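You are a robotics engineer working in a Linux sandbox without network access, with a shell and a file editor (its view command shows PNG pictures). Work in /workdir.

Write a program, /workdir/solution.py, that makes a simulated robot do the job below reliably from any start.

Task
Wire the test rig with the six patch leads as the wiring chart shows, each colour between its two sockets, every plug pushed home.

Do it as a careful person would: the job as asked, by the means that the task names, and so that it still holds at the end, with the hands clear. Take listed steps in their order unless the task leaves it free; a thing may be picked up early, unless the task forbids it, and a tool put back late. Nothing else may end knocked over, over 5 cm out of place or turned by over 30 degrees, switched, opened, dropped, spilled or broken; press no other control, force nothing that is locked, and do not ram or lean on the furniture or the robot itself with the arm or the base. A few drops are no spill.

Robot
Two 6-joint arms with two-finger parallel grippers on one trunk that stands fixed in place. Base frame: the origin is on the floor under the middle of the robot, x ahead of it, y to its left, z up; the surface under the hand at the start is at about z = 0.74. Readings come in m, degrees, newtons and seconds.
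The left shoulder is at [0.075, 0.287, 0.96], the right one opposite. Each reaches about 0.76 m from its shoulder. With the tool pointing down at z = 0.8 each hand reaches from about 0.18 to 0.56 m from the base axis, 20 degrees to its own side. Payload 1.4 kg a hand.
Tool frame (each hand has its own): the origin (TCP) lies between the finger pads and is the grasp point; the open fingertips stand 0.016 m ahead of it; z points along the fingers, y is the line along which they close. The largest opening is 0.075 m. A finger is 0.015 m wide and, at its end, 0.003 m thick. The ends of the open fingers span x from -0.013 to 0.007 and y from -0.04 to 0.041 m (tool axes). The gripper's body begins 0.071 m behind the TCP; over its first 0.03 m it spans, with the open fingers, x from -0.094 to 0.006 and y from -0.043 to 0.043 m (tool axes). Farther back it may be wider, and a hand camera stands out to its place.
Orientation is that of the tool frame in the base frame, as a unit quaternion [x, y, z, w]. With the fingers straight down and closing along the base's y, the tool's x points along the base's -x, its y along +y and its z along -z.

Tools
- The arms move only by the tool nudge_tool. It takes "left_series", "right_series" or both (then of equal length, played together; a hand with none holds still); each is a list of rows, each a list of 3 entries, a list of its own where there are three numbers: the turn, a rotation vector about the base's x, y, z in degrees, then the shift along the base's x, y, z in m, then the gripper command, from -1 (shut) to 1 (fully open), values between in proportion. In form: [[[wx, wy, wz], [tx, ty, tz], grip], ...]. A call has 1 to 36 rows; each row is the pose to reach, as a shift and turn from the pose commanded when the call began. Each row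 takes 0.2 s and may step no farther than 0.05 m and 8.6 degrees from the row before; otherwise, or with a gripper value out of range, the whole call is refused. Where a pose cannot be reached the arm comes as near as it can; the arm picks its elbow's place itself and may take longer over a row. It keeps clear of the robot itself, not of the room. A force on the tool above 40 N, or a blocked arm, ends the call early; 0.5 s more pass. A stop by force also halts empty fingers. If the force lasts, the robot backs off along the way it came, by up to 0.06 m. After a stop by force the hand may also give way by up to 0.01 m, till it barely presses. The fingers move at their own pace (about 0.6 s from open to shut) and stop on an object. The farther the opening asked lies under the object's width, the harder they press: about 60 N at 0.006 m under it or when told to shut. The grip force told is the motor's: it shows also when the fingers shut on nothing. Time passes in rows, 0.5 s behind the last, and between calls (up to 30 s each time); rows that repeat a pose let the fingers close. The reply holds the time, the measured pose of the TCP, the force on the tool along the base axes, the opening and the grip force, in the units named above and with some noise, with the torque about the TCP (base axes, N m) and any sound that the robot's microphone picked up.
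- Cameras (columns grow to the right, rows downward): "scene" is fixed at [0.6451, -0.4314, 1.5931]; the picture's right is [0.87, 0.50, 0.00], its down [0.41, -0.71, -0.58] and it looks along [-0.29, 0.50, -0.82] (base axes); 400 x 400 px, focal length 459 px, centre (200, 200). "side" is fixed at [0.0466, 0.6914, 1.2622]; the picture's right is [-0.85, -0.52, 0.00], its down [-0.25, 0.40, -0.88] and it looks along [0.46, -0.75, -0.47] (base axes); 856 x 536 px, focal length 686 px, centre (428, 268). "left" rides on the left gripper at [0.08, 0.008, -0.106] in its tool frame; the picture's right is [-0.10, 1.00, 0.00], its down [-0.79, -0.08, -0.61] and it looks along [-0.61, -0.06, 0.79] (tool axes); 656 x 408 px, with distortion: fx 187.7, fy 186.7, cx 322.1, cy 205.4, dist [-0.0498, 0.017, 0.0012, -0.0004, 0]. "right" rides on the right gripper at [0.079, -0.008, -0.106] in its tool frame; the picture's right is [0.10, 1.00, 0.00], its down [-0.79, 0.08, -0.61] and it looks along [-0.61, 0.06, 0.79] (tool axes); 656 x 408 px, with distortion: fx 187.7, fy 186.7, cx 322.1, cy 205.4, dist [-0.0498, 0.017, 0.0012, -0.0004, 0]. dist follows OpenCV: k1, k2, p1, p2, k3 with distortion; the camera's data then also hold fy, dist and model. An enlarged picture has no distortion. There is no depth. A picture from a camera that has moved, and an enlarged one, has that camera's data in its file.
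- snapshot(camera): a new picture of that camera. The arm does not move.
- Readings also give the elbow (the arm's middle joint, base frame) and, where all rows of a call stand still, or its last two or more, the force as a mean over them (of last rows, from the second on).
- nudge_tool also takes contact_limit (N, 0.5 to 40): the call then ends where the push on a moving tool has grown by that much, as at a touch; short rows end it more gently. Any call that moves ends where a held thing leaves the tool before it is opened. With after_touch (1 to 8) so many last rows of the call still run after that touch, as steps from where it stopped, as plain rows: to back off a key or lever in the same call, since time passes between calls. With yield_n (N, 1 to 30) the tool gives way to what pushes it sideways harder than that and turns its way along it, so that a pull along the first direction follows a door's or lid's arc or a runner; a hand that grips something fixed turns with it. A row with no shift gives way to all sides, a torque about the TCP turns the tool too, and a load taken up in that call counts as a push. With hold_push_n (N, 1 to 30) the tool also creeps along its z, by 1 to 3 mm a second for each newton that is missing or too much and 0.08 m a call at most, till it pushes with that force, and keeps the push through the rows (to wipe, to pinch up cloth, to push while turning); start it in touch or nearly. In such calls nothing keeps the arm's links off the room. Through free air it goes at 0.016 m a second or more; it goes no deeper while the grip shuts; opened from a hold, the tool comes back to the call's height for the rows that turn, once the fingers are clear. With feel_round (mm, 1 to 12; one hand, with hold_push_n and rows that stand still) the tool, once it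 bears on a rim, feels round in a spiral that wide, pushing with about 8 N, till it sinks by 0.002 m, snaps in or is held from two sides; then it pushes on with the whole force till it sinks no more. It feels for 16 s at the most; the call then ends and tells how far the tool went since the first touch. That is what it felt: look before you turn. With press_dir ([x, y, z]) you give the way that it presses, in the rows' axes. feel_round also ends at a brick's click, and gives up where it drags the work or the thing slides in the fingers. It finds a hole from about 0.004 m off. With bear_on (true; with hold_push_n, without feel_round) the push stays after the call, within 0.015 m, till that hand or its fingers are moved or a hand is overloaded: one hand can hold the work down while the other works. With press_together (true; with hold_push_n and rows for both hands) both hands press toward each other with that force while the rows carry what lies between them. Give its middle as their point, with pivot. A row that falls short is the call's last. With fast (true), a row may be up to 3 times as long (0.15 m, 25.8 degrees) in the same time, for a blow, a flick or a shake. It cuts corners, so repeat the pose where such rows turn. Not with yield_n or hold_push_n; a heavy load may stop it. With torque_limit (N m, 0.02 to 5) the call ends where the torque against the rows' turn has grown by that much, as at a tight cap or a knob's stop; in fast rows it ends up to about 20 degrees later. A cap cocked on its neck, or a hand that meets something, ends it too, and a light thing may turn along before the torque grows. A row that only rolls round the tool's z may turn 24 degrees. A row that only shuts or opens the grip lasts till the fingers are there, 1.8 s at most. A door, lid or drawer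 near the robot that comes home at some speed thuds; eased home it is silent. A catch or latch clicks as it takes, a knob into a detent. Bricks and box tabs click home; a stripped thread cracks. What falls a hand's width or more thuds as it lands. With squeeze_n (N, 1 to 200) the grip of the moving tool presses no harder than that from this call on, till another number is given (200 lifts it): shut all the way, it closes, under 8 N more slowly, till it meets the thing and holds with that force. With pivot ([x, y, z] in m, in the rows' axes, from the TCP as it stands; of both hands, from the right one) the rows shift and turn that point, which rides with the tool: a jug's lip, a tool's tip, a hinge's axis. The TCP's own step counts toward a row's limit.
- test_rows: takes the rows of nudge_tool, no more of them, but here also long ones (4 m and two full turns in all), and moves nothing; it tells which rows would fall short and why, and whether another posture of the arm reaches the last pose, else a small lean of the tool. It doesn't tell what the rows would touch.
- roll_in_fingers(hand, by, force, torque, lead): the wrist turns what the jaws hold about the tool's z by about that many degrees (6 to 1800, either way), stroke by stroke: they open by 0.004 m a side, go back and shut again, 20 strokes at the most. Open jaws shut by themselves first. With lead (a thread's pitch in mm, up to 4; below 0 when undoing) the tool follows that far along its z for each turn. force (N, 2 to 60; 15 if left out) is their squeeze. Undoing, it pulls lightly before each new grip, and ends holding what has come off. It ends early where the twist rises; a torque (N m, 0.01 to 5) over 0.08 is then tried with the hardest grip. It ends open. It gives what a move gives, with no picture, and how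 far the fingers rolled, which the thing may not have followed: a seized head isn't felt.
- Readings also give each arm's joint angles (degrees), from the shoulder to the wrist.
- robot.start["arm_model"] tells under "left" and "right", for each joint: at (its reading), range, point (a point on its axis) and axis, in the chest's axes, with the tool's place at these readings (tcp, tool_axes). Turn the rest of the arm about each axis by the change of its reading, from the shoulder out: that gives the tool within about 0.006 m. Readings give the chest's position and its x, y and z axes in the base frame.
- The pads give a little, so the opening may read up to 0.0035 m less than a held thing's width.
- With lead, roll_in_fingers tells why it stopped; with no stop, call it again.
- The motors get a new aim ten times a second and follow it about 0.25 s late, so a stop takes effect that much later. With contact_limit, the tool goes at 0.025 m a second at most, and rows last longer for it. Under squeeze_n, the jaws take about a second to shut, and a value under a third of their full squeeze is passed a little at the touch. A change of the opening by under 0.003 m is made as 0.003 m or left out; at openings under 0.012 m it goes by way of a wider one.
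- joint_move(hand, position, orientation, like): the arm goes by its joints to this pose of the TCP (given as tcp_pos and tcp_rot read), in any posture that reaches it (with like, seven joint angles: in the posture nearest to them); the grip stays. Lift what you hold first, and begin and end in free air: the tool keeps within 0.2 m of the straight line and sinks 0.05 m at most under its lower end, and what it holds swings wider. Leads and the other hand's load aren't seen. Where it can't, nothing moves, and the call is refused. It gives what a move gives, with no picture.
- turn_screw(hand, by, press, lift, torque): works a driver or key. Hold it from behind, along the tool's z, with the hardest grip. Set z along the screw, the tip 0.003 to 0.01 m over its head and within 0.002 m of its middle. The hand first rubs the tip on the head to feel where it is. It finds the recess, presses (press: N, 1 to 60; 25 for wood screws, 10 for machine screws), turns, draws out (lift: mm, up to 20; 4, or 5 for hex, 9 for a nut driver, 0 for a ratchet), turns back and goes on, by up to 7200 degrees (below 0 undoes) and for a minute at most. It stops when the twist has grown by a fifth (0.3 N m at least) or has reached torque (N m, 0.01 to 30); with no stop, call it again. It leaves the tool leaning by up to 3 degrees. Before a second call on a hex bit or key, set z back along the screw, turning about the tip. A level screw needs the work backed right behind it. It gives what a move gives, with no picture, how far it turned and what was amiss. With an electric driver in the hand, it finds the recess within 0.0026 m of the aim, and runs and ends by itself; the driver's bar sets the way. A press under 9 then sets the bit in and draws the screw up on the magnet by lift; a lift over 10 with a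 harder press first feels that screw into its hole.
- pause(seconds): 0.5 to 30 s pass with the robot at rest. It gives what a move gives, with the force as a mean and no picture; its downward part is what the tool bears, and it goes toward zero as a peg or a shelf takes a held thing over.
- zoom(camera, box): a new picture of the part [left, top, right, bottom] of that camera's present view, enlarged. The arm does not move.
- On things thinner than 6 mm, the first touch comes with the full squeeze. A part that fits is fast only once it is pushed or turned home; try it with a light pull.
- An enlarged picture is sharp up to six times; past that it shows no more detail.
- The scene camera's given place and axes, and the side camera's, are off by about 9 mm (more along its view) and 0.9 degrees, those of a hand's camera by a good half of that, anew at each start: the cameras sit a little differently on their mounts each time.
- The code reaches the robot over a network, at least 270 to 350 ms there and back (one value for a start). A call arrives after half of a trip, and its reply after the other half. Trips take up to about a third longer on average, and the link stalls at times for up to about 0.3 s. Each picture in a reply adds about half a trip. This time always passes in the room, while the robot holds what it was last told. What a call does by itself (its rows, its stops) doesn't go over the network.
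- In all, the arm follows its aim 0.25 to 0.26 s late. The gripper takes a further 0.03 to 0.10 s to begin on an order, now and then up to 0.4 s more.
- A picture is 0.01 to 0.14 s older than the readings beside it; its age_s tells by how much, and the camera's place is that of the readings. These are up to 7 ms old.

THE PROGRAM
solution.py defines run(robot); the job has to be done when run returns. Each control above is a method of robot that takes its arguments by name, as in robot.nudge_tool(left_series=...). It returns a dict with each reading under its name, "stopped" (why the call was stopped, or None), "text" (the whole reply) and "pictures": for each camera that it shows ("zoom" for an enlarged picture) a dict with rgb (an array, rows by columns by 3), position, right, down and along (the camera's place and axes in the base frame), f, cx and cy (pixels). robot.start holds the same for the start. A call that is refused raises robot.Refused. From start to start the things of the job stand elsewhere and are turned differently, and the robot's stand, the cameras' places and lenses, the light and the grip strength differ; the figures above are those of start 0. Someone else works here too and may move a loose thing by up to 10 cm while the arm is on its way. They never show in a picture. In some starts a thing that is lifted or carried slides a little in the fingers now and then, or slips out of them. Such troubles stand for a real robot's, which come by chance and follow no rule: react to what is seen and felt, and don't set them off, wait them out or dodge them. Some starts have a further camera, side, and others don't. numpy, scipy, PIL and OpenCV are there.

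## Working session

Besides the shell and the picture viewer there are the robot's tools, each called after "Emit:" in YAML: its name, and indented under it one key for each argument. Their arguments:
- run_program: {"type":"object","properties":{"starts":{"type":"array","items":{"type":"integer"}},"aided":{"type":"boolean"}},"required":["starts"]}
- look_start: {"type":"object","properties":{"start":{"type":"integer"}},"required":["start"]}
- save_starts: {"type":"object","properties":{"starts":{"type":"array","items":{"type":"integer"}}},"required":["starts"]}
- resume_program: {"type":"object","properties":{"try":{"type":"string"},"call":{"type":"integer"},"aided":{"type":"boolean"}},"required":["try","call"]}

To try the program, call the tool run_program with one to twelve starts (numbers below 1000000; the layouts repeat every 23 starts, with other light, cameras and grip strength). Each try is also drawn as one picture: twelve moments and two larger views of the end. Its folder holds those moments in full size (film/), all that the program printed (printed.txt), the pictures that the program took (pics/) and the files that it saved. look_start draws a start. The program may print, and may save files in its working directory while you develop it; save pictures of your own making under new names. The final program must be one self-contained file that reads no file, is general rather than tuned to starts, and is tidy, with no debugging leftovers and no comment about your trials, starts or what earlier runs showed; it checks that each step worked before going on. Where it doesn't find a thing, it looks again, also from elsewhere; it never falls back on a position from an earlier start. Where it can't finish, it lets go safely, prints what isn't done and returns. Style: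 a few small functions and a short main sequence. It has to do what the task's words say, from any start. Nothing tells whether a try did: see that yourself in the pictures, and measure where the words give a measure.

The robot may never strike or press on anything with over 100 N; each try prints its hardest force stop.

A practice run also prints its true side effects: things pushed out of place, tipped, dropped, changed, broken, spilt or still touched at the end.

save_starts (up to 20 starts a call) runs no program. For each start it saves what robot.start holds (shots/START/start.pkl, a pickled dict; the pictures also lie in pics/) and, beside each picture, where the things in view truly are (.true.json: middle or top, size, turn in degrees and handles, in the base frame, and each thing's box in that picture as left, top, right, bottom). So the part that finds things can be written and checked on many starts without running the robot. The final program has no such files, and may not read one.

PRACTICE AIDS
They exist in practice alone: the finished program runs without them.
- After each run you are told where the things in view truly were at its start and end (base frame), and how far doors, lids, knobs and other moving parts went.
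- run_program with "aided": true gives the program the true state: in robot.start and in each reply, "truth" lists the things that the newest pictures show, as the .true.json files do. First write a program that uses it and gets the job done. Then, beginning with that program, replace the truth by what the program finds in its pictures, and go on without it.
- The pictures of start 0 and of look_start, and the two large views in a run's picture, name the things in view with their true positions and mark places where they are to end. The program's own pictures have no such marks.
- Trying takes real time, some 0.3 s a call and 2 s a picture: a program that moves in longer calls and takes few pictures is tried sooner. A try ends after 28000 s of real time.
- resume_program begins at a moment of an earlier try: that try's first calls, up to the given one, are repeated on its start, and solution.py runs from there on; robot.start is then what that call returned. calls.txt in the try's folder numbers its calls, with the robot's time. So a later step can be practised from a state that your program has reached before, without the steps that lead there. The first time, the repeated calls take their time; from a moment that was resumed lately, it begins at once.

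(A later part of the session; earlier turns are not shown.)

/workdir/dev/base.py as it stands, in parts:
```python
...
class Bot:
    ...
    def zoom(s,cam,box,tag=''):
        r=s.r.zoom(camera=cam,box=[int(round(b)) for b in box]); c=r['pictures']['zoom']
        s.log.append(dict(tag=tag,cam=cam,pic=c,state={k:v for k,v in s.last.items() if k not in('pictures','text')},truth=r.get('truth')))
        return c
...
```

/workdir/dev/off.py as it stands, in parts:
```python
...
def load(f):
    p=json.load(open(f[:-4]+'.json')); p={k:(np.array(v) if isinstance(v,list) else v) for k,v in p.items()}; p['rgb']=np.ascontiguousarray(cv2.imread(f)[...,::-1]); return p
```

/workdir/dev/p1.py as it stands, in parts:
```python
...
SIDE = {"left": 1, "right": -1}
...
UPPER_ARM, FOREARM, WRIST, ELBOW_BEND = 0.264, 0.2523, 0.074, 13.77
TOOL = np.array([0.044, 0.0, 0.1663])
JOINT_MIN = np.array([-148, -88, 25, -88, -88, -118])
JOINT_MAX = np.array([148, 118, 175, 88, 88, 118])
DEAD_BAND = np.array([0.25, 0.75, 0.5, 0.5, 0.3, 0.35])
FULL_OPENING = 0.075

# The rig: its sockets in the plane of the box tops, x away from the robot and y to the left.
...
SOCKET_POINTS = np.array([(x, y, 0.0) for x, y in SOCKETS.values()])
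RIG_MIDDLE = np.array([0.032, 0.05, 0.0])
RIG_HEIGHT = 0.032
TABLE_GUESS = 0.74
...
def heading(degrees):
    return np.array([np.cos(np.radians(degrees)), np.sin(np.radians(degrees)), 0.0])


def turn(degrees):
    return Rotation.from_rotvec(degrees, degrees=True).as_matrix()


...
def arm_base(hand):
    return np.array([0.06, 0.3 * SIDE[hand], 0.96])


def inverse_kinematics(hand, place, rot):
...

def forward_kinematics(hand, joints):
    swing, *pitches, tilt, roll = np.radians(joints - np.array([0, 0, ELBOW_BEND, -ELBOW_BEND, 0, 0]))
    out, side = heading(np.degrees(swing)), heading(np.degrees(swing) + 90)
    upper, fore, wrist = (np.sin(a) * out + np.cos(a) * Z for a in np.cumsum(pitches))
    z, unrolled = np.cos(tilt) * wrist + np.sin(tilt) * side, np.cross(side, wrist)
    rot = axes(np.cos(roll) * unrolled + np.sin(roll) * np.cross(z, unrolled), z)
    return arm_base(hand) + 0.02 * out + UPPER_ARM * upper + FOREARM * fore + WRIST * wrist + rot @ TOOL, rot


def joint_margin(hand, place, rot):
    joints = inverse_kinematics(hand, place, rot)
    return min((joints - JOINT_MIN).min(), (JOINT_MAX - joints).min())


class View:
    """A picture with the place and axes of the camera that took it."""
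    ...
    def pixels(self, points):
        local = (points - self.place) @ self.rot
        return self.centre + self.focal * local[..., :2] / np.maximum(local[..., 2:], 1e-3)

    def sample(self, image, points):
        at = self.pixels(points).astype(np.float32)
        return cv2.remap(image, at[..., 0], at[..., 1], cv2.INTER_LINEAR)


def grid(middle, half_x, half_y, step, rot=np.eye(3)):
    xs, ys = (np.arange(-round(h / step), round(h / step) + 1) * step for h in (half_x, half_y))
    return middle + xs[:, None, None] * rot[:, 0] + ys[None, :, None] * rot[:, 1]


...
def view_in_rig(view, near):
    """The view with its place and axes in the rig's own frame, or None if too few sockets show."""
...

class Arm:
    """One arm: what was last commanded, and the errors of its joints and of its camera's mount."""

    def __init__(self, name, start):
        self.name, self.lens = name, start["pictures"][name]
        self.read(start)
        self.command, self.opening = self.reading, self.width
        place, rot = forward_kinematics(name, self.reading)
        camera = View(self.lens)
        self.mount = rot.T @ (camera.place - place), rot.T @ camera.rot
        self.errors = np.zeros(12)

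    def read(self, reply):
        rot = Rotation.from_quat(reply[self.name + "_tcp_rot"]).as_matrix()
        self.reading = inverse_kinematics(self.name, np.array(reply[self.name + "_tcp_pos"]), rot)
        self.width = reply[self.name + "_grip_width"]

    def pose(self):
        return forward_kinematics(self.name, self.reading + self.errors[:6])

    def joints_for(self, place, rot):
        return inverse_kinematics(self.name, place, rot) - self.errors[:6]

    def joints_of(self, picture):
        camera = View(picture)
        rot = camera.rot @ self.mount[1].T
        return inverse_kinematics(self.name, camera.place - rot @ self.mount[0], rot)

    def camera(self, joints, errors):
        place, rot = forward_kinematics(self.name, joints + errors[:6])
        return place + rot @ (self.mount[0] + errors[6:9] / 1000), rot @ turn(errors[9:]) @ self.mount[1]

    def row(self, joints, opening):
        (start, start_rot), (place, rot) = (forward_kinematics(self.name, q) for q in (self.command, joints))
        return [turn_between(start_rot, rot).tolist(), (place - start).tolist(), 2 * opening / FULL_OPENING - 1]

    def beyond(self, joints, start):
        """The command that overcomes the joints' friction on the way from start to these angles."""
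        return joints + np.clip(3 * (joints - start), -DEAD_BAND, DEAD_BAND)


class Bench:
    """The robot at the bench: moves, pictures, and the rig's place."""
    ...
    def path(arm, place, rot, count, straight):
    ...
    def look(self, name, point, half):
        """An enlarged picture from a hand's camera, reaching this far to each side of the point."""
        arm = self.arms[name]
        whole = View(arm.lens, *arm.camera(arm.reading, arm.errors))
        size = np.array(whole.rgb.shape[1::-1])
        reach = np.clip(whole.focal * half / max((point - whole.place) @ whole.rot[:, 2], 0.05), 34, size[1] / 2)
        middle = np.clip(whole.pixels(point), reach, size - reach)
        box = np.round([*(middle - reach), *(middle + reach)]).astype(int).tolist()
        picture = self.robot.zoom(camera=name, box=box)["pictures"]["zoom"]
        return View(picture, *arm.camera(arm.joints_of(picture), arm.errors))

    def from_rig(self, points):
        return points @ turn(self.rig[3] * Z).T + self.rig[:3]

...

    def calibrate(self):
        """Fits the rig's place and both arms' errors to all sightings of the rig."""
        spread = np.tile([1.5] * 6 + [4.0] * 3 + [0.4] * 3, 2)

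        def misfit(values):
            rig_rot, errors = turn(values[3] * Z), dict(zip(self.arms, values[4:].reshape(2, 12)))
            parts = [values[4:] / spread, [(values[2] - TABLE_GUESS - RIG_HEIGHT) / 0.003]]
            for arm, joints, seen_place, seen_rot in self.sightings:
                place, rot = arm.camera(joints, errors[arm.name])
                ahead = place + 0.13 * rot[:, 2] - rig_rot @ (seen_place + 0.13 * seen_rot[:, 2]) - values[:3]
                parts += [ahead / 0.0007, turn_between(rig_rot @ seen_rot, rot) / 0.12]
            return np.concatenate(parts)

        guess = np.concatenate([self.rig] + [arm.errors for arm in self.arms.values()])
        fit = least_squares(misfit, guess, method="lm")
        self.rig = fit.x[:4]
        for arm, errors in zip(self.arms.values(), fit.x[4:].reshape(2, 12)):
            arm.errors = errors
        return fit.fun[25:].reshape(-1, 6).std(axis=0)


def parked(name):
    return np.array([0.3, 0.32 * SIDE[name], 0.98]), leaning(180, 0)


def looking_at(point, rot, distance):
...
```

```bash
cd /workdir; cat > dev/t4.py <<'EOF'
import sys;sys.path.insert(0,'dev')
from p1 import *; from off import *
AX=np.array([Z,Y,Y,Y,X,-Z])
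def chain(name,q,link=None):
    """batch FK; q (N,6) -> p (N,3), R (N,3,3), joint points, joint axes"""
    q=np.atleast_2d(q)-[0,0,ELBOW_BEND,-ELBOW_BEND,0,0]
    offs=np.array([[0,0,0],[0.02,0,0],[0,0,UPPER_ARM],[0,0,FOREARM],[0,0,WRIST],[0,0,0]],float)
    if link is not None: offs=offs+link
    ax=[Z,Y,Y,Y,-X,Z]; p=np.tile(arm_base(name),(len(q),1)); R=np.tile(np.eye(3),(len(q),1,1)); P=[];A=[]
    for j in range(6):
        p=p+R@offs[j]; P.append(p); A.append(R@ax[j]); R=R@turn(q[:,j:j+1]*ax[j])
    return p+R@TOOL,R,np.stack(P,1),np.stack(A,1)
q=np.array([20,30,80,40,15,-50.]); p,R,_,_=chain('left',q); print(abs(p[0]-forward_kinematics('left',q)[0]).max(),abs(R[0]-forward_kinematics('left',q)[1]).max())
def grav(name,q):
    p,R,P,A=chain(name,q)
    ms=[((P[:,1]+P[:,2])/2,1.3,1),((P[:,2]+P[:,3])/2,1.0,2),(P[:,3],.45,2),(P[:,4],.4,3),(p+R@[-0.04,0,-0.09],.9,5)]
    return np.stack([sum(m*np.sum(np.cross(c-P[:,j],[0,0,-9.8])*A[:,j],1) for c,m,l in ms if j<=l) for j in range(6)],1)
if __name__=='__main__':
 for run in sorted(glob.glob('runs/009_*')):
    data,fing,tops=pickle.load(open(run+'/data.pkl','rb')); d=pickle.load(open(run+'/bench.pkl','rb'))
    D={n:[np.array(c) for c in list(zip(*[o for o in data if o[0]==n]))[1:]] for n in SIDE}
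    G={n:grav(n,D[n][0]) for n in SIDE}
    for mode in ('lead','dir','lead+dir','dir+link','dir+gain','dir+link+gain'):
        def res(x):
            out=[];Rr=turn(x[3]*Z)
            for k,n in enumerate(SIDE):
                q,sp,sr,cmd,rd,bef=D[n]; v=x[4:].reshape(2,48)[k]; m=d['arms'][n][1]
                dq=v[:6]+v[12:18]*G[n]
                if 'lead' in mode: dq=dq+v[18:24]*(cmd-rd)
                if 'dir' in mode: dq=dq+v[36:42]*np.clip(2*(rd-bef),-1,1)
                if 'gain' in mode: dq=dq+v[24:30]*(q-[0,40,80,45,0,0])/100
                link=np.zeros((6,3))
                if 'link' in mode: link[2,2],link[3,2],link[4,2],link[1,0],link[1,1]=v[42:47]/1000
                p,R,_,_=chain(n,q+dq,link); B=turn(v[33:36]*[1,1,0])
                p=arm_base(n)+v[30:33]/1000+(p-arm_base(n))@B.T; R=B@R
                p,R=p+R@(m[0]+v[6:9]/1000),R@turn(v[9:12])@m[1]
                out.append(np.c_[(p+.13*R[:,:,2]-(sp+.13*sr[:,:,2])@Rr.T-x[:3])*1e3,Rotation.from_matrix(R@(Rr@sr).transpose(0,2,1)).as_rotvec(degrees=True)*6])
            return np.concatenate(out)
        sp=np.tile(np.r_[[6]*6,[15]*3,[1.5]*3,[2]*6,[1]*6,[2]*6,[6]*3,[2]*3,[1]*6,[5]*6],2)
        r=least_squares(lambda x:np.r_[res(x).ravel(),x[4:]/sp],np.r_[d['rig'],np.zeros(96)],method='lm'); e=res(r.x)
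        print(run[-6:],'%-15s'%mode,e[:,:3].std(0).round(2),(e[:,3:].std(0)/6).round(2),'rig',r.x[:4].round(4))
        if mode in('dir+link',):
            for v in r.x[4:].reshape(2,48): print('    off',v[:6].round(1),'mt',v[6:9].round(1),v[9:12].round(1),'g',v[13:18].round(2),'dir',v[36:42].round(2),'base',v[30:35].round(1),'link',v[42:47].round(1))
EOF
time python3 dev/t4.py
```

```text
2.220446049250313e-16 3.885780586188048e-16
start0 lead            [0.29 0.49 0.25] [0.06 0.06 0.07] rig [ 0.4425 -0.0634  0.7779 -0.22  ]
start0 dir             [0.26 0.32 0.26] [0.06 0.06 0.05] rig [ 0.4426 -0.0635  0.778  -0.2372]
start0 lead+dir        [0.25 0.32 0.24] [0.05 0.06 0.05] rig [ 0.4426 -0.0634  0.778  -0.2278]
start0 dir+link        [0.26 0.3  0.26] [0.06 0.06 0.05] rig [ 0.4426 -0.0639  0.7779 -0.3006]
    off [-0.8  0.5  0.2  0.7  1.  -2.2] mt [-2.2  0.2  3.8] [-0.2 -0.2 -0.1] g [0.04 0.02 0.56 0.9  0.14] dir [-0.15 -0.02 -0.02 -0.04 -0.04 -0.07] base [-0.1 -1.1  0.6 -0.2 -1.2] link [0.1 0.1 0.  0.2 0.6]
    off [-0.4  0.5  0.   1.4 -0.4 -1.5] mt [-2.2 -4.7  5.7] [-0.2 -0.4  0. ] g [0.04 0.07 0.46 0.86 0.11] dir [-0.16 -0.05 -0.02 -0.02 -0.04 -0.04] base [ 0.1  1.1 -0.6  0.  -1.3] link [-0.2 -0.2  0.3 -0.1  0.2]
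start0 dir+gain        [0.25 0.31 0.26] [0.06 0.05 0.05] rig [ 0.4426 -0.0635  0.7778 -0.2355]
start0 dir+link+gain   [0.25 0.29 0.25] [0.06 0.05 0.05] rig [ 0.4426 -0.0638  0.7779 -0.2927]
start2 lead            [0.41 0.69 0.3 ] [0.06 0.07 0.1 ] rig [ 0.4356 -0.0548  0.7783  0.2656]
start2 dir             [0.35 0.42 0.27] [0.06 0.07 0.05] rig [ 0.4359 -0.055   0.7785  0.2328]
start2 lead+dir        [0.34 0.4  0.27] [0.05 0.07 0.05] rig [ 0.4359 -0.055   0.7785  0.2324]
start2 dir+link        [0.35 0.39 0.26] [0.06 0.06 0.05] rig [ 0.4359 -0.0551  0.7779  0.2079]
    off [-0.5  0.1  0.7  2.6  1.7  0.3] mt [ 0.8  4.1 -6.3] [-0.1 -0.3 -0.1] g [ 0.04  0.01  0.6   0.83 -0.36] dir [-0.15 -0.03  0.01 -0.01 -0.05 -0.03] base [-0.1  0.8 -0.1  0.  -1.1] link [-0.6 -0.1 -0.2  0.6  0.4]
    off [-0.2  0.2  0.4  2.2  2.   1.3] mt [-4.1 -1.1 -1.5] [-0.1 -0.5  0.1] g [ 0.05  0.06  0.47  0.85 -0.17] dir [-0.13 -0.06 -0.01 -0.02 -0.05 -0.04] base [ 0.1 -0.8  0.1  0.1 -1.1] link [-0.1 -0.1  0.7  0.1 -0.1]
start2 dir+gain        [0.35 0.38 0.27] [0.05 0.06 0.05] rig [ 0.4357 -0.055   0.7784  0.2326]
start2 dir+link+gain   [0.31 0.36 0.24] [0.05 0.06 0.05] rig [ 0.4355 -0.0551  0.7779  0.203 ]
start4 lead            [0.34 0.43 0.3 ] [0.06 0.06 0.06] rig [ 0.4938 -0.0168  0.7762 -0.9552]
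start4 dir             [0.28 0.31 0.29] [0.05 0.06 0.04] rig [ 0.494  -0.0167  0.7764 -0.9482]
start4 lead+dir        [0.27 0.3  0.29] [0.05 0.06 0.03] rig [ 0.494  -0.0167  0.7764 -0.9436]
start4 dir+link        [0.26 0.29 0.28] [0.05 0.06 0.04] rig [ 0.494  -0.0172  0.7763 -1.022 ]
    off [-2.3 -0.1 -0.  -0.6  4.  -1.6] mt [-8.2 -3.5  8.2] [-0.1 -0.  -0. ] g [ 0.06 -0.01  0.62  0.87 -0.11] dir [-0.14 -0.06 -0.03 -0.05 -0.05 -0.04] base [-0.3 -2.6  0.5 -0.2 -0.5] link [0.1 0.1 0.3 0.1 0.8]
    off [-0.8  0.5  0.4  1.4 -1.8  0.6] mt [-0.6 -2.5 -1.7] [0.1 0.4 0.1] g [0.04 0.05 0.46 0.92 0.2 ] dir [-0.14 -0.04  0.01 -0.04 -0.05 -0.05] base [ 0.3  2.6 -0.5  0.2 -1.1] link [-0.3 -0.4 -0.1  0.  -0.1]
start4 dir+gain        [0.27 0.3  0.28] [0.05 0.05 0.03] rig [ 0.4939 -0.0169  0.776  -0.9636]
start4 dir+link+gain   [0.24 0.28 0.27] [0.05 0.05 0.03] rig [ 0.4939 -0.0173  0.7763 -1.0319]
real	0m6.709s
user	0m6.732s
sys	0m0.111s
```

```bash
cd /workdir; python3 - <<'EOF'
s=open('dev/p1.py').read()
a=s.index("def forward_kinematics"); b=s.index("def joint_margin")
s=s[:a]+'''def chain(hand, joints):
    """The tool's place and axes, and each joint's place and axis, for one or many sets of joint angles."""
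    angles = joints - np.array([0, 0, ELBOW_BEND, -ELBOW_BEND, 0, 0])
    place, rot, points, hinges = arm_base(hand) + 0 * angles[..., :3], np.eye(3), [], []
    for j, (link, hinge) in enumerate(zip(LINKS, HINGES)):
        place = place + rot @ link
        rot = rot @ turn(angles[..., j, None] * hinge)
        points.append(place)
        hinges.append(rot @ hinge)
    return place + rot @ TOOL, rot, np.stack(points, -2), np.stack(hinges, -2)


def forward_kinematics(hand, joints):
    return chain(hand, joints)[:2]


def sag(hand, joints):
    """How far each joint gives under the arm's own weight, beyond what it reads."""
    place, rot, points, hinges = chain(hand, joints)
    masses = ((1.3, points[1:3].mean(axis=0), 1), (1.0, points[2:4].mean(axis=0), 2), (0.45, points[3], 2),
              (0.4, points[4], 3), (0.9, place + rot @ [-0.04, 0.0, -0.09], 5))
    torques = [np.sum(np.cross(middle - points, -9.8 * mass * Z) * hinges, axis=1) * (np.arange(6) <= last)
               for mass, middle, last in masses]
    return GEAR_GIVE * sum(torques)


'''+s[b:]
s=s.replace('''TOOL = np.array([0.044, 0.0, 0.1663])
''','''LINKS = (0 * X, 0.02 * X, UPPER_ARM * Z, FOREARM * Z, WRIST * Z, 0 * X)
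HINGES = (Z, Y, Y, Y, -X, Z)
TOOL = np.array([0.044, 0.0, 0.1663])
''').replace('''FULL_OPENING = 0.075
''','''BACKLASH = np.array([0.15, 0.05, 0.01, 0.03, 0.05, 0.045])
GEAR_GIVE = np.array([0.0, 0.045, 0.04, 0.53, 0.87, 0.0])
FULL_OPENING = 0.075

# What is unknown of an arm, with its usual size: joint zeros (degrees), the shift (mm) and turn
# (degrees) of the camera on its mount, and the shift and tilt of the arm's base.
ERROR_SPREAD = np.array([1.5, 0.6, 0.6, 1.5, 2.0, 1.5] + [4.0] * 3 + [0.35] * 3 + [0.7, 2.0, 0.7] + [0.4, 1.0, 0.01])
''').replace("RIG_HEIGHT = 0.032","RIG_HEIGHT = 0.038")
a=s.index("class Arm:"); b=s.index("    def row(self")
s=s[:a]+'''class Arm:
    """One arm: what was last commanded and read, and the errors between its readings and its true pose."""

    def __init__(self, name, start):
        self.name, self.lens = name, start["pictures"][name]
        self.reading, self.slack, self.errors = None, np.zeros(6), np.zeros(len(ERROR_SPREAD))
        self.read(start)
        self.command, self.opening = self.reading, self.width
        place, rot = forward_kinematics(name, self.reading)
        camera = View(self.lens)
        self.mount = rot.T @ (camera.place - place), rot.T @ camera.rot

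    def read(self, reply):
        rot = Rotation.from_quat(reply[self.name + "_tcp_rot"]).as_matrix()
        reading = inverse_kinematics(self.name, np.array(reply[self.name + "_tcp_pos"]), rot)
        if self.reading is not None:
            self.slack = np.clip(self.slack + (reading - self.reading) / BACKLASH.clip(0.1), -1, 1)
        self.reading, self.width = reading, reply[self.name + "_grip_width"]

    def loaded(self, reading):
        return reading + sag(self.name, reading) - BACKLASH * self.slack

    def tool(self, joints, errors):
        place, rot = forward_kinematics(self.name, joints + errors[:6])
        base, tilt = arm_base(self.name), turn(errors[15:])
        return base + errors[12:15] / 1000 + (place - base) @ tilt.T, tilt @ rot

    def camera(self, joints, errors):
        place, rot = self.tool(joints, errors)
        return place + rot @ (self.mount[0] + errors[6:9] / 1000), rot @ turn(errors[9:12]) @ self.mount[1]

    def pose(self):
        return self.tool(self.loaded(self.reading), self.errors)

    def joints_for(self, place, rot):
        """The readings at which the tool truly has this pose."""
        base, tilt = arm_base(self.name), turn(self.errors[15:])
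        joints = inverse_kinematics(self.name, base + (place - base - self.errors[12:15] / 1000) @ tilt, tilt.T @ rot)
        return joints - self.errors[:6] - sag(self.name, joints)

    def joints_of(self, picture):
        camera = View(picture)
        rot = camera.rot @ self.mount[1].T
        return self.loaded(inverse_kinematics(self.name, camera.place - rot @ self.mount[0], rot))

'''+s[b:]
s=s.replace("View(arm.lens, *arm.camera(arm.reading, arm.errors))","View(arm.lens, *arm.camera(arm.loaded(arm.reading), arm.errors))")
a=s.index("    def calibrate(self)"); b=s.index("def parked")
s=s[:a]+'''    def calibrate(self):
        """Fits the rig's place and both arms' errors to all sightings of the rig."""
        seen = {arm: [np.array(column) for column in zip(*(s[1:] for s in self.sightings if s[0] is arm))]
                for arm in self.arms.values()}

        def misfit(values):
            rig_rot, parts = turn(values[3] * Z), []
            for (arm, columns), errors in zip(seen.items(), values[4:].reshape(2, -1)):
                parts.append(errors / ERROR_SPREAD)
                if columns:
                    joints, seen_place, seen_rot = columns
                    place, rot = arm.camera(joints, errors)
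                    gap = place + 0.13 * rot[..., 2] - (seen_place + 0.13 * seen_rot[..., 2]) @ rig_rot.T - values[:3]
                    twist = Rotation.from_matrix(rot @ np.swapaxes(rig_rot @ seen_rot, 1, 2)).as_rotvec(degrees=True)
                    parts += [np.arcsinh(gap.ravel() / 0.0008) * 2, np.arcsinh(twist.ravel() / 0.14) * 2]
            return np.concatenate(parts + [[(values[2] - TABLE_GUESS - RIG_HEIGHT) / 0.002]])

        fit = least_squares(misfit, np.concatenate([self.rig] + [arm.errors for arm in seen]), method="lm")
        self.rig = fit.x[:4]
        for arm, errors in zip(seen, fit.x[4:].reshape(2, -1)):
            arm.errors = errors
        return np.sqrt(np.mean(fit.fun ** 2))


'''+s[b:]
open('dev/p1.py','w').write(s)
EOF
cat > dev/t5.py <<'EOF'
import sys;sys.path.insert(0,'dev')
from p1 import *; from off import *
import time
tiles=[];tiles2=[]
for run in sorted(glob.glob('runs/009_*')):
    data,fing,tops=pickle.load(open(run+'/data.pkl','rb')); d=pickle.load(open(run+'/bench.pkl','rb'))
    class R: start=pickle.load(open('shots/%s/start.pkl'%run.split('start')[1],'rb'))
    b=Bench(R); b.rig=d['rig']; allS=[]
    for n,q,sp,sr,cmd,rd,bef in data:
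        a=b.arms[n]; a.slack=np.clip((rd-bef)*3,-1,1); allS.append((a,a.loaded(q),sp,sr))
    for k in (5,3,2,1):
        b.sightings=allS[::k]; t=time.time(); r=b.calibrate(); t=time.time()-t
        e=np.array([(lambda P,Rr:P+.13*Rr[:,2]-b.from_rig(p+.13*r_[:,2]))(*a.camera(j,a.errors)) for a,j,p,r_ in allS])*1e3
        print(run[-6:],len(b.sightings),'%.2f %.2fs'%(r,t),e.std(0).round(2),abs(e).max().round(1),b.rig.round(4),[a.errors[6:9].round(1).tolist() for a in b.arms.values()])
    for n,w,pic,m in fing:
        a=b.arms[n]; v=View(pic,a.mount[0]+a.errors[6:9]/1000,turn(a.errors[9:12])@a.mount[1]); im=v.rgb.copy()
        if w<0.01 or w>0.07:
            for y in (-w/2,w/2):
                for x in (0.004,-0.010): cv2.circle(im,tuple(np.int32(v.pixels(np.array([x,y,0.016]))*8)),24,(255,0,0),1,16,3)
            tiles.append(cv2.resize(im[100:330,128:528] if w<.01 else cv2.resize(im[60:330,0:656],(400,165)),(400,230)))
    for n,col,pic,tp,cmd,rd in tops[::3]:
        a=b.arms[n]; a.slack=np.sign(cmd-rd); v=View(pic,*a.camera(a.joints_of(pic),a.errors))
        f,u=tp[0]; f=f.copy(); f[2]=0.7465; P=grid(f-0.009*u,0.03,0.015,0.0002,np.c_[u,np.cross(Z,u),Z]); im=v.sample(v.rgb,P)
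        cv2.rectangle(im,(75-32,150+45-160),(75+32,150+45),(255,0,0),1); tiles2.append(im)
cv2.imwrite('v/a.png',np.vstack([np.hstack(tiles[i:i+4]) for i in range(0,12,4)]+[np.pad(np.hstack(tiles2[:10]),((0,0),(0,1600-151*min(10,len(tiles2))),(0,0)))])[...,::-1])
EOF
python3 dev/t5.py
```

```text
start0 12 0.57 0.22s [0.41 0.37 0.34] 1.1 [ 0.4424 -0.0639  0.7786 -0.3305] [[-2.4, 0.1, 3.5], [-2.1, -4.5, 5.9]]
start0 19 0.71 0.13s [0.34 0.37 0.28] 1.1 [ 0.4425 -0.0634  0.778  -0.2085] [[-2.6, 0.1, 3.1], [-2.0, -4.6, 6.4]]
start0 28 0.68 0.12s [0.29 0.39 0.28] 1.1 [ 0.4425 -0.0635  0.7783 -0.2376] [[-2.4, 0.3, 3.3], [-2.2, -4.8, 6.0]]
start0 56 0.72 0.15s [0.27 0.34 0.26] 1.0 [ 0.4426 -0.0635  0.778  -0.2459] [[-2.3, 0.3, 3.6], [-2.1, -4.7, 6.3]]
start2 12 0.61 0.23s [0.42 0.55 0.36] 1.7 [ 0.4359 -0.0548  0.7786  0.267 ] [[0.5, 4.1, -6.2], [-3.9, -1.1, -0.6]]
start2 19 0.79 0.15s [0.39 0.53 0.33] 2.0 [ 0.436  -0.055   0.7793  0.2511] [[0.9, 4.2, -6.0], [-4.1, -1.0, -1.0]]
start2 29 0.77 0.15s [0.43 0.42 0.29] 2.0 [ 0.4358 -0.0544  0.7785  0.3007] [[0.6, 4.1, -6.4], [-4.0, -1.1, -1.0]]
start2 57 0.81 0.18s [0.37 0.42 0.27] 1.6 [ 0.4359 -0.0547  0.7786  0.2623] [[0.8, 4.1, -6.3], [-4.0, -1.1, -1.0]]
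start4 12 0.64 0.22s [0.34 0.41 0.38] 1.3 [ 0.4936 -0.017   0.7772 -1.0311] [[-8.5, -3.4, 7.9], [-0.5, -2.8, -1.1]]
start4 20 0.67 0.12s [0.29 0.37 0.39] 1.2 [ 0.4939 -0.0166  0.7762 -0.9519] [[-8.2, -3.4, 7.8], [-0.5, -2.6, -1.2]]
start4 30 0.73 0.13s [0.3  0.31 0.35] 1.1 [ 0.494  -0.017   0.7765 -1.0179] [[-8.3, -3.4, 7.8], [-0.6, -2.8, -1.4]]
start4 59 0.74 0.16s [0.29 0.31 0.31] 1.0 [ 0.4939 -0.0173  0.7766 -1.0183] [[-8.3, -3.4, 7.9], [-0.6, -2.6, -1.6]]
```

View /workdir/v/a.png

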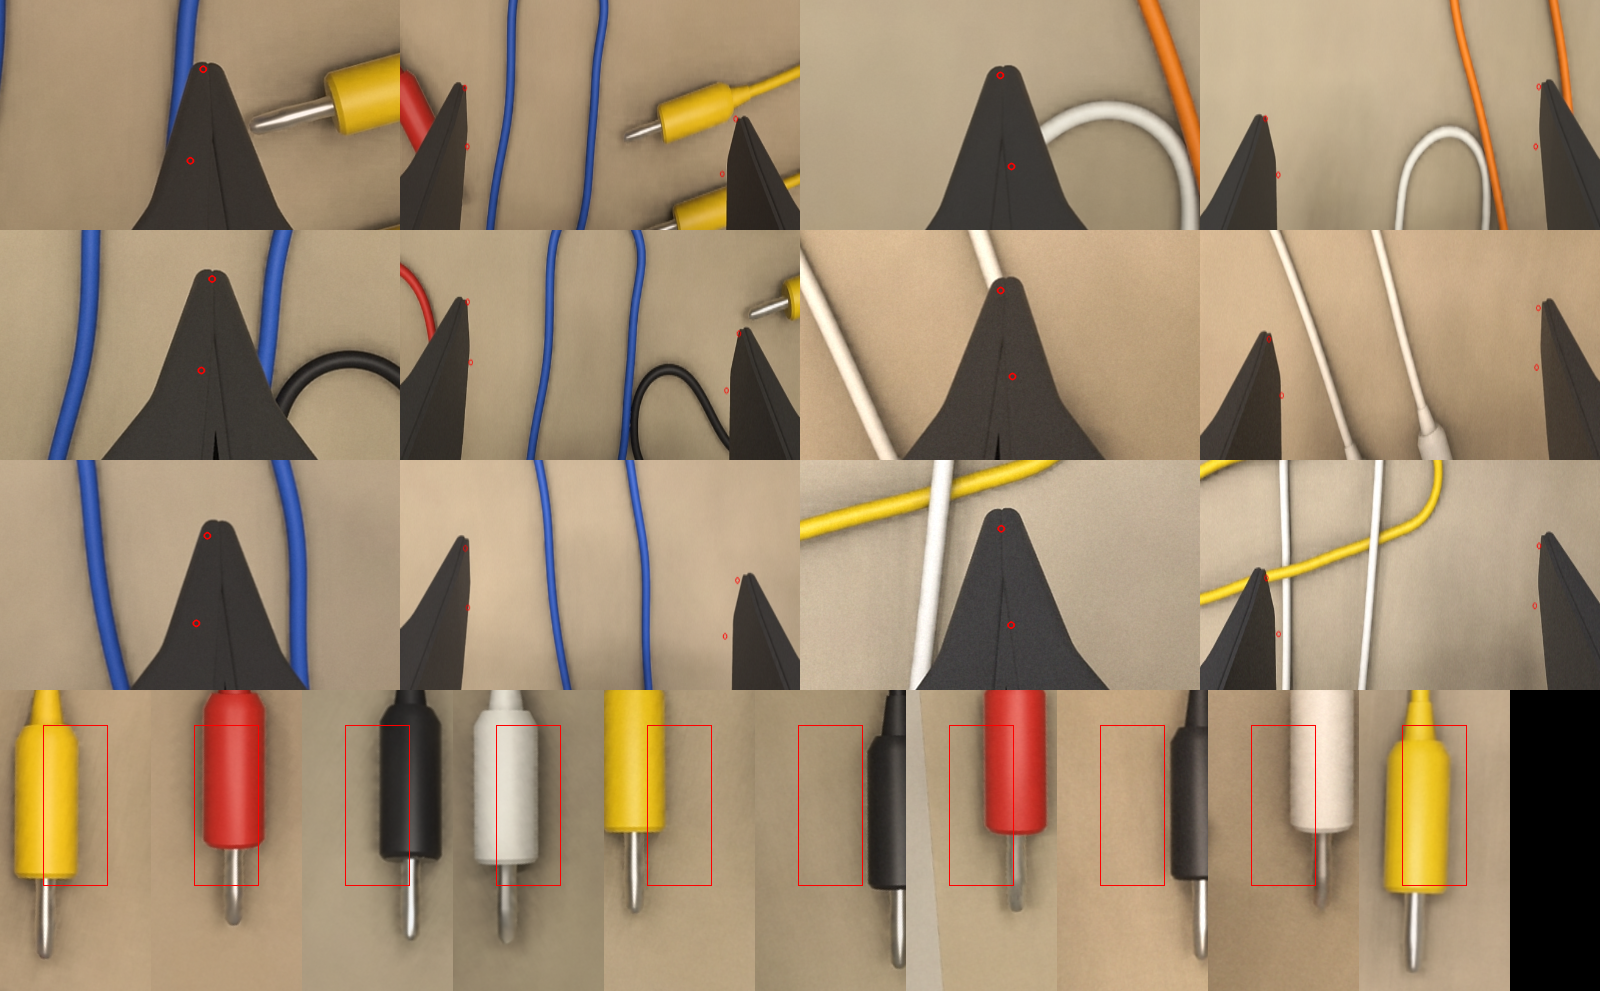

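```bash
cd /workdir; cat > dev/t6.py <<'EOF'
import sys;sys.path.insert(0,'dev')
from p1 import *; from off import *
for run in sorted(glob.glob('runs/009_*'))+['runs/004_start23']:
    fs=sorted(glob.glob(run+'/pics/*zoom.png'))
    for f in fs[:2]+fs[8:10]+fs[-30:-28]:
        v=view_in_rig(View(load(f)),np.array([.48,0,.778]))
        if v is None: continue
        ang=np.arange(12)*30; ring=SOCKET_POINTS[:,None]+0.0052*np.array([heading(a) for a in ang])
        w=np.median(v.sample(v.rgb,ring).reshape(-1,3),0)
        def col(x,y,z): return (np.median(v.sample(v.rgb,grid(np.array([x,y,z]),.004,.004,.001)).reshape(-1,3),0)/w).round(2)
        print(run[-7:],f[-12:-9],w,'table',col(0.13,0.05,-.038),col(0.0,0.235,-.038),'amm',col(0.015,0.16,0),'tu',col(0.012,0.02,0),'sup',col(0.05,0.16,0),'mon',col(0.05,0.075,0))
for run in sorted(glob.glob('runs/009_*')):
    data,fing,tops=pickle.load(open(run+'/data.pkl','rb'))
    for n,w,pic,m in fing[::3]: print(run[-6:],n,'finger',np.median(pic['rgb'][260:320,310:340].reshape(-1,3),0),'median',np.median(pic['rgb'][:150].reshape(-1,3),0))
EOF
python3 dev/t6.py | cut -c1-190
```

```text
_start0 005 [203. 197. 184.] table [0.73 0.74 0.74] [0.73 0.67 0.57] amm [0.87 0.5  0.28] tu [0.5  0.52 0.57] sup [0.33 0.38 0.43] mon [0.37 0.39 0.41]
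_start0 007 [216.  210.  195.5] table [0.76 0.76 0.77] [0. 0. 0.] amm [0.88 0.5  0.27] tu [0.46 0.47 0.52] sup [0.37 0.41 0.47] mon [0.38 0.39 0.42]
_start0 027 [220.5 205.  185. ] table [0.68 0.63 0.54] [0.95 0.89 0.85] amm [0.9  0.52 0.28] tu [0.53 0.54 0.58] sup [0.36 0.4  0.45] mon [0.37 0.38 0.41]
_start0 030 [227.  211.5 191. ] table [0.64 0.59 0.5 ] [0.89 0.52 0.3 ] amm [0.89 0.52 0.3 ] tu [0.55 0.56 0.6 ] sup [0.37 0.41 0.47] mon [0.4  0.41 0.43]
_start0 160 [223. 219. 205.] table [0. 0. 0.] [0. 0. 0.] amm [0. 0. 0.] tu [0.53 0.53 0.58] sup [0. 0. 0.] mon [0.39 0.39 0.42]
_start0 162 [234. 230. 217.] table [0.42 0.39 0.33] [0. 0. 0.] amm [0.89 0.51 0.27] tu [0.54 0.55 0.59] sup [0.36 0.4  0.46] mon [0.39 0.4  0.42]
_start2 004 [230. 211. 191.] table [0.73 0.73 0.74] [0.73 0.66 0.56] amm [0.86 0.5  0.28] tu [0.52 0.53 0.57] sup [0.35 0.38 0.43] mon [0.39 0.4  0.42]
_start2 007 [223.5 204.  182. ] table [0.59 0.59 0.58] [0. 0. 0.] amm [0.86 0.49 0.26] tu [0.46 0.47 0.51] sup [0.38 0.42 0.49] mon [0.4  0.41 0.43]
_start2 027 [215. 206. 188.] table [0.57 0.52 0.44] [0.96 0.85 0.84] amm [0.88 0.51 0.27] tu [0.52 0.52 0.57] sup [0.35 0.38 0.45] mon [0.36 0.37 0.39]
_start2 030 [225. 215. 196.] table [0.55 0.5  0.43] [0.88 0.52 0.29] amm [0.88 0.52 0.28] tu [0.54 0.55 0.6 ] sup [0.36 0.4  0.46] mon [0.38 0.4  0.42]
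_start2 169 [253.5 234.  211. ] table [0.4  0.41 0.43] [0.69 0.62 0.53] amm [0.85 0.49 0.27] tu [0.54 0.54 0.59] sup [0.35 0.38 0.45] mon [0.39 0.4  0.43]
_start2 171 [255. 242. 218.] table [0. 0. 0.] [0.76 0.68 0.58] amm [0.92 0.52 0.3 ] tu [0.58 0.57 0.61] sup [0.38 0.4  0.47] mon [0.42 0.42 0.44]
_start4 005 [240.5 234.  227. ] table [0.38 0.38 0.4 ] [0.67 0.61 0.52] amm [0.82 0.47 0.26] tu [0.48 0.49 0.53] sup [0.34 0.38 0.43] mon [0.36 0.37 0.4 ]
_start4 007 [209.5 204.5 197. ] table [0.82 0.81 0.81] [0.65 0.6  0.51] amm [0.86 0.49 0.26] tu [0.49 0.49 0.54] sup [0.36 0.4  0.46] mon [0.38 0.39 0.41]
_start4 028 [228. 217. 204.] table [0.2  0.19 0.19] [0.95 0.55 0.27] amm [0.95 0.55 0.29] tu [0.52 0.53 0.58] sup [0.38 0.43 0.5 ] mon [0.4  0.41 0.44]
_start4 033 [255. 249. 235.] table [0.48 0.44 0.42] [0.79 0.71 0.62] amm [0.93 0.53 0.29] tu [0.56 0.57 0.61] sup [0.36 0.4  0.46] mon [0.4  0.4  0.42]
_start4 158 [219.5 212.  202. ] table [0.6  0.55 0.49] [0. 0. 0.] amm [0. 0. 0.] tu [0.53 0.55 0.6 ] sup [0. 0. 0.] mon [0.42 0.43 0.47]
_start4 160 [255. 255. 254.] table [0.44 0.44 0.45] [0.75 0.67 0.57] amm [0.94 0.54 0.3 ] tu [0.58 0.58 0.61] sup [0.39 0.42 0.47] mon [0.44 0.44 0.45]
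start23 005 [255.  254.  245.5] table [0.46 0.46 0.45] [0. 0. 0.] amm [0.98 0.57 0.31] tu [0.56 0.56 0.59] sup [0.39 0.43 0.48] mon [0.4  0.4  0.41]
start23 007 [254.  248.  233.5] table [0.4  0.41 0.41] [0. 0. 0.] amm [0.91 0.54 0.29] tu [0.5  0.51 0.55] sup [0.37 0.41 0.48] mon [0.39 0.4  0.42]
start23 024 [255. 253. 238.] table [0.38 0.38 0.39] [0. 0. 0.] amm [0.88 0.51 0.28] tu [0.55 0.55 0.6 ] sup [0.34 0.38 0.43] mon [0.32 0.32 0.34]
start23 026 [255. 254. 253.] table [0.78 0.77 0.72] [0. 0. 0.] amm [1.   0.6  0.32] tu [0.6  0.6  0.62] sup [0.41 0.45 0.49] mon [0.42 0.42 0.42]
start23 058 [255. 255. 247.] table [0.42 0.42 0.43] [0. 0. 0.] amm [0.85 0.49 0.26] tu [0.54 0.54 0.57] sup [0.4  0.44 0.48] mon [0.38 0.37 0.38]
start23 060 [255. 255. 251.] table [0.4  0.4  0.39] [0.97 0.61 0.35] amm [1.   0.58 0.3 ] tu [0.6  0.6  0.62] sup [0.4  0.44 0.48] mon [0.44 0.44 0.45]
start0 right finger [58. 53. 48.] median [174. 149. 118.]
start0 left finger [59. 57. 53.] median [189. 170. 141.]
start2 right finger [61. 57. 52.] median [185. 164. 132.]
start2 left finger [67. 60. 54.] median [208. 178. 142.]
start4 right finger [58. 55. 52.] median [184. 163. 136.]
start4 left finger [65. 63. 63.] median [197. 178. 153.]
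```

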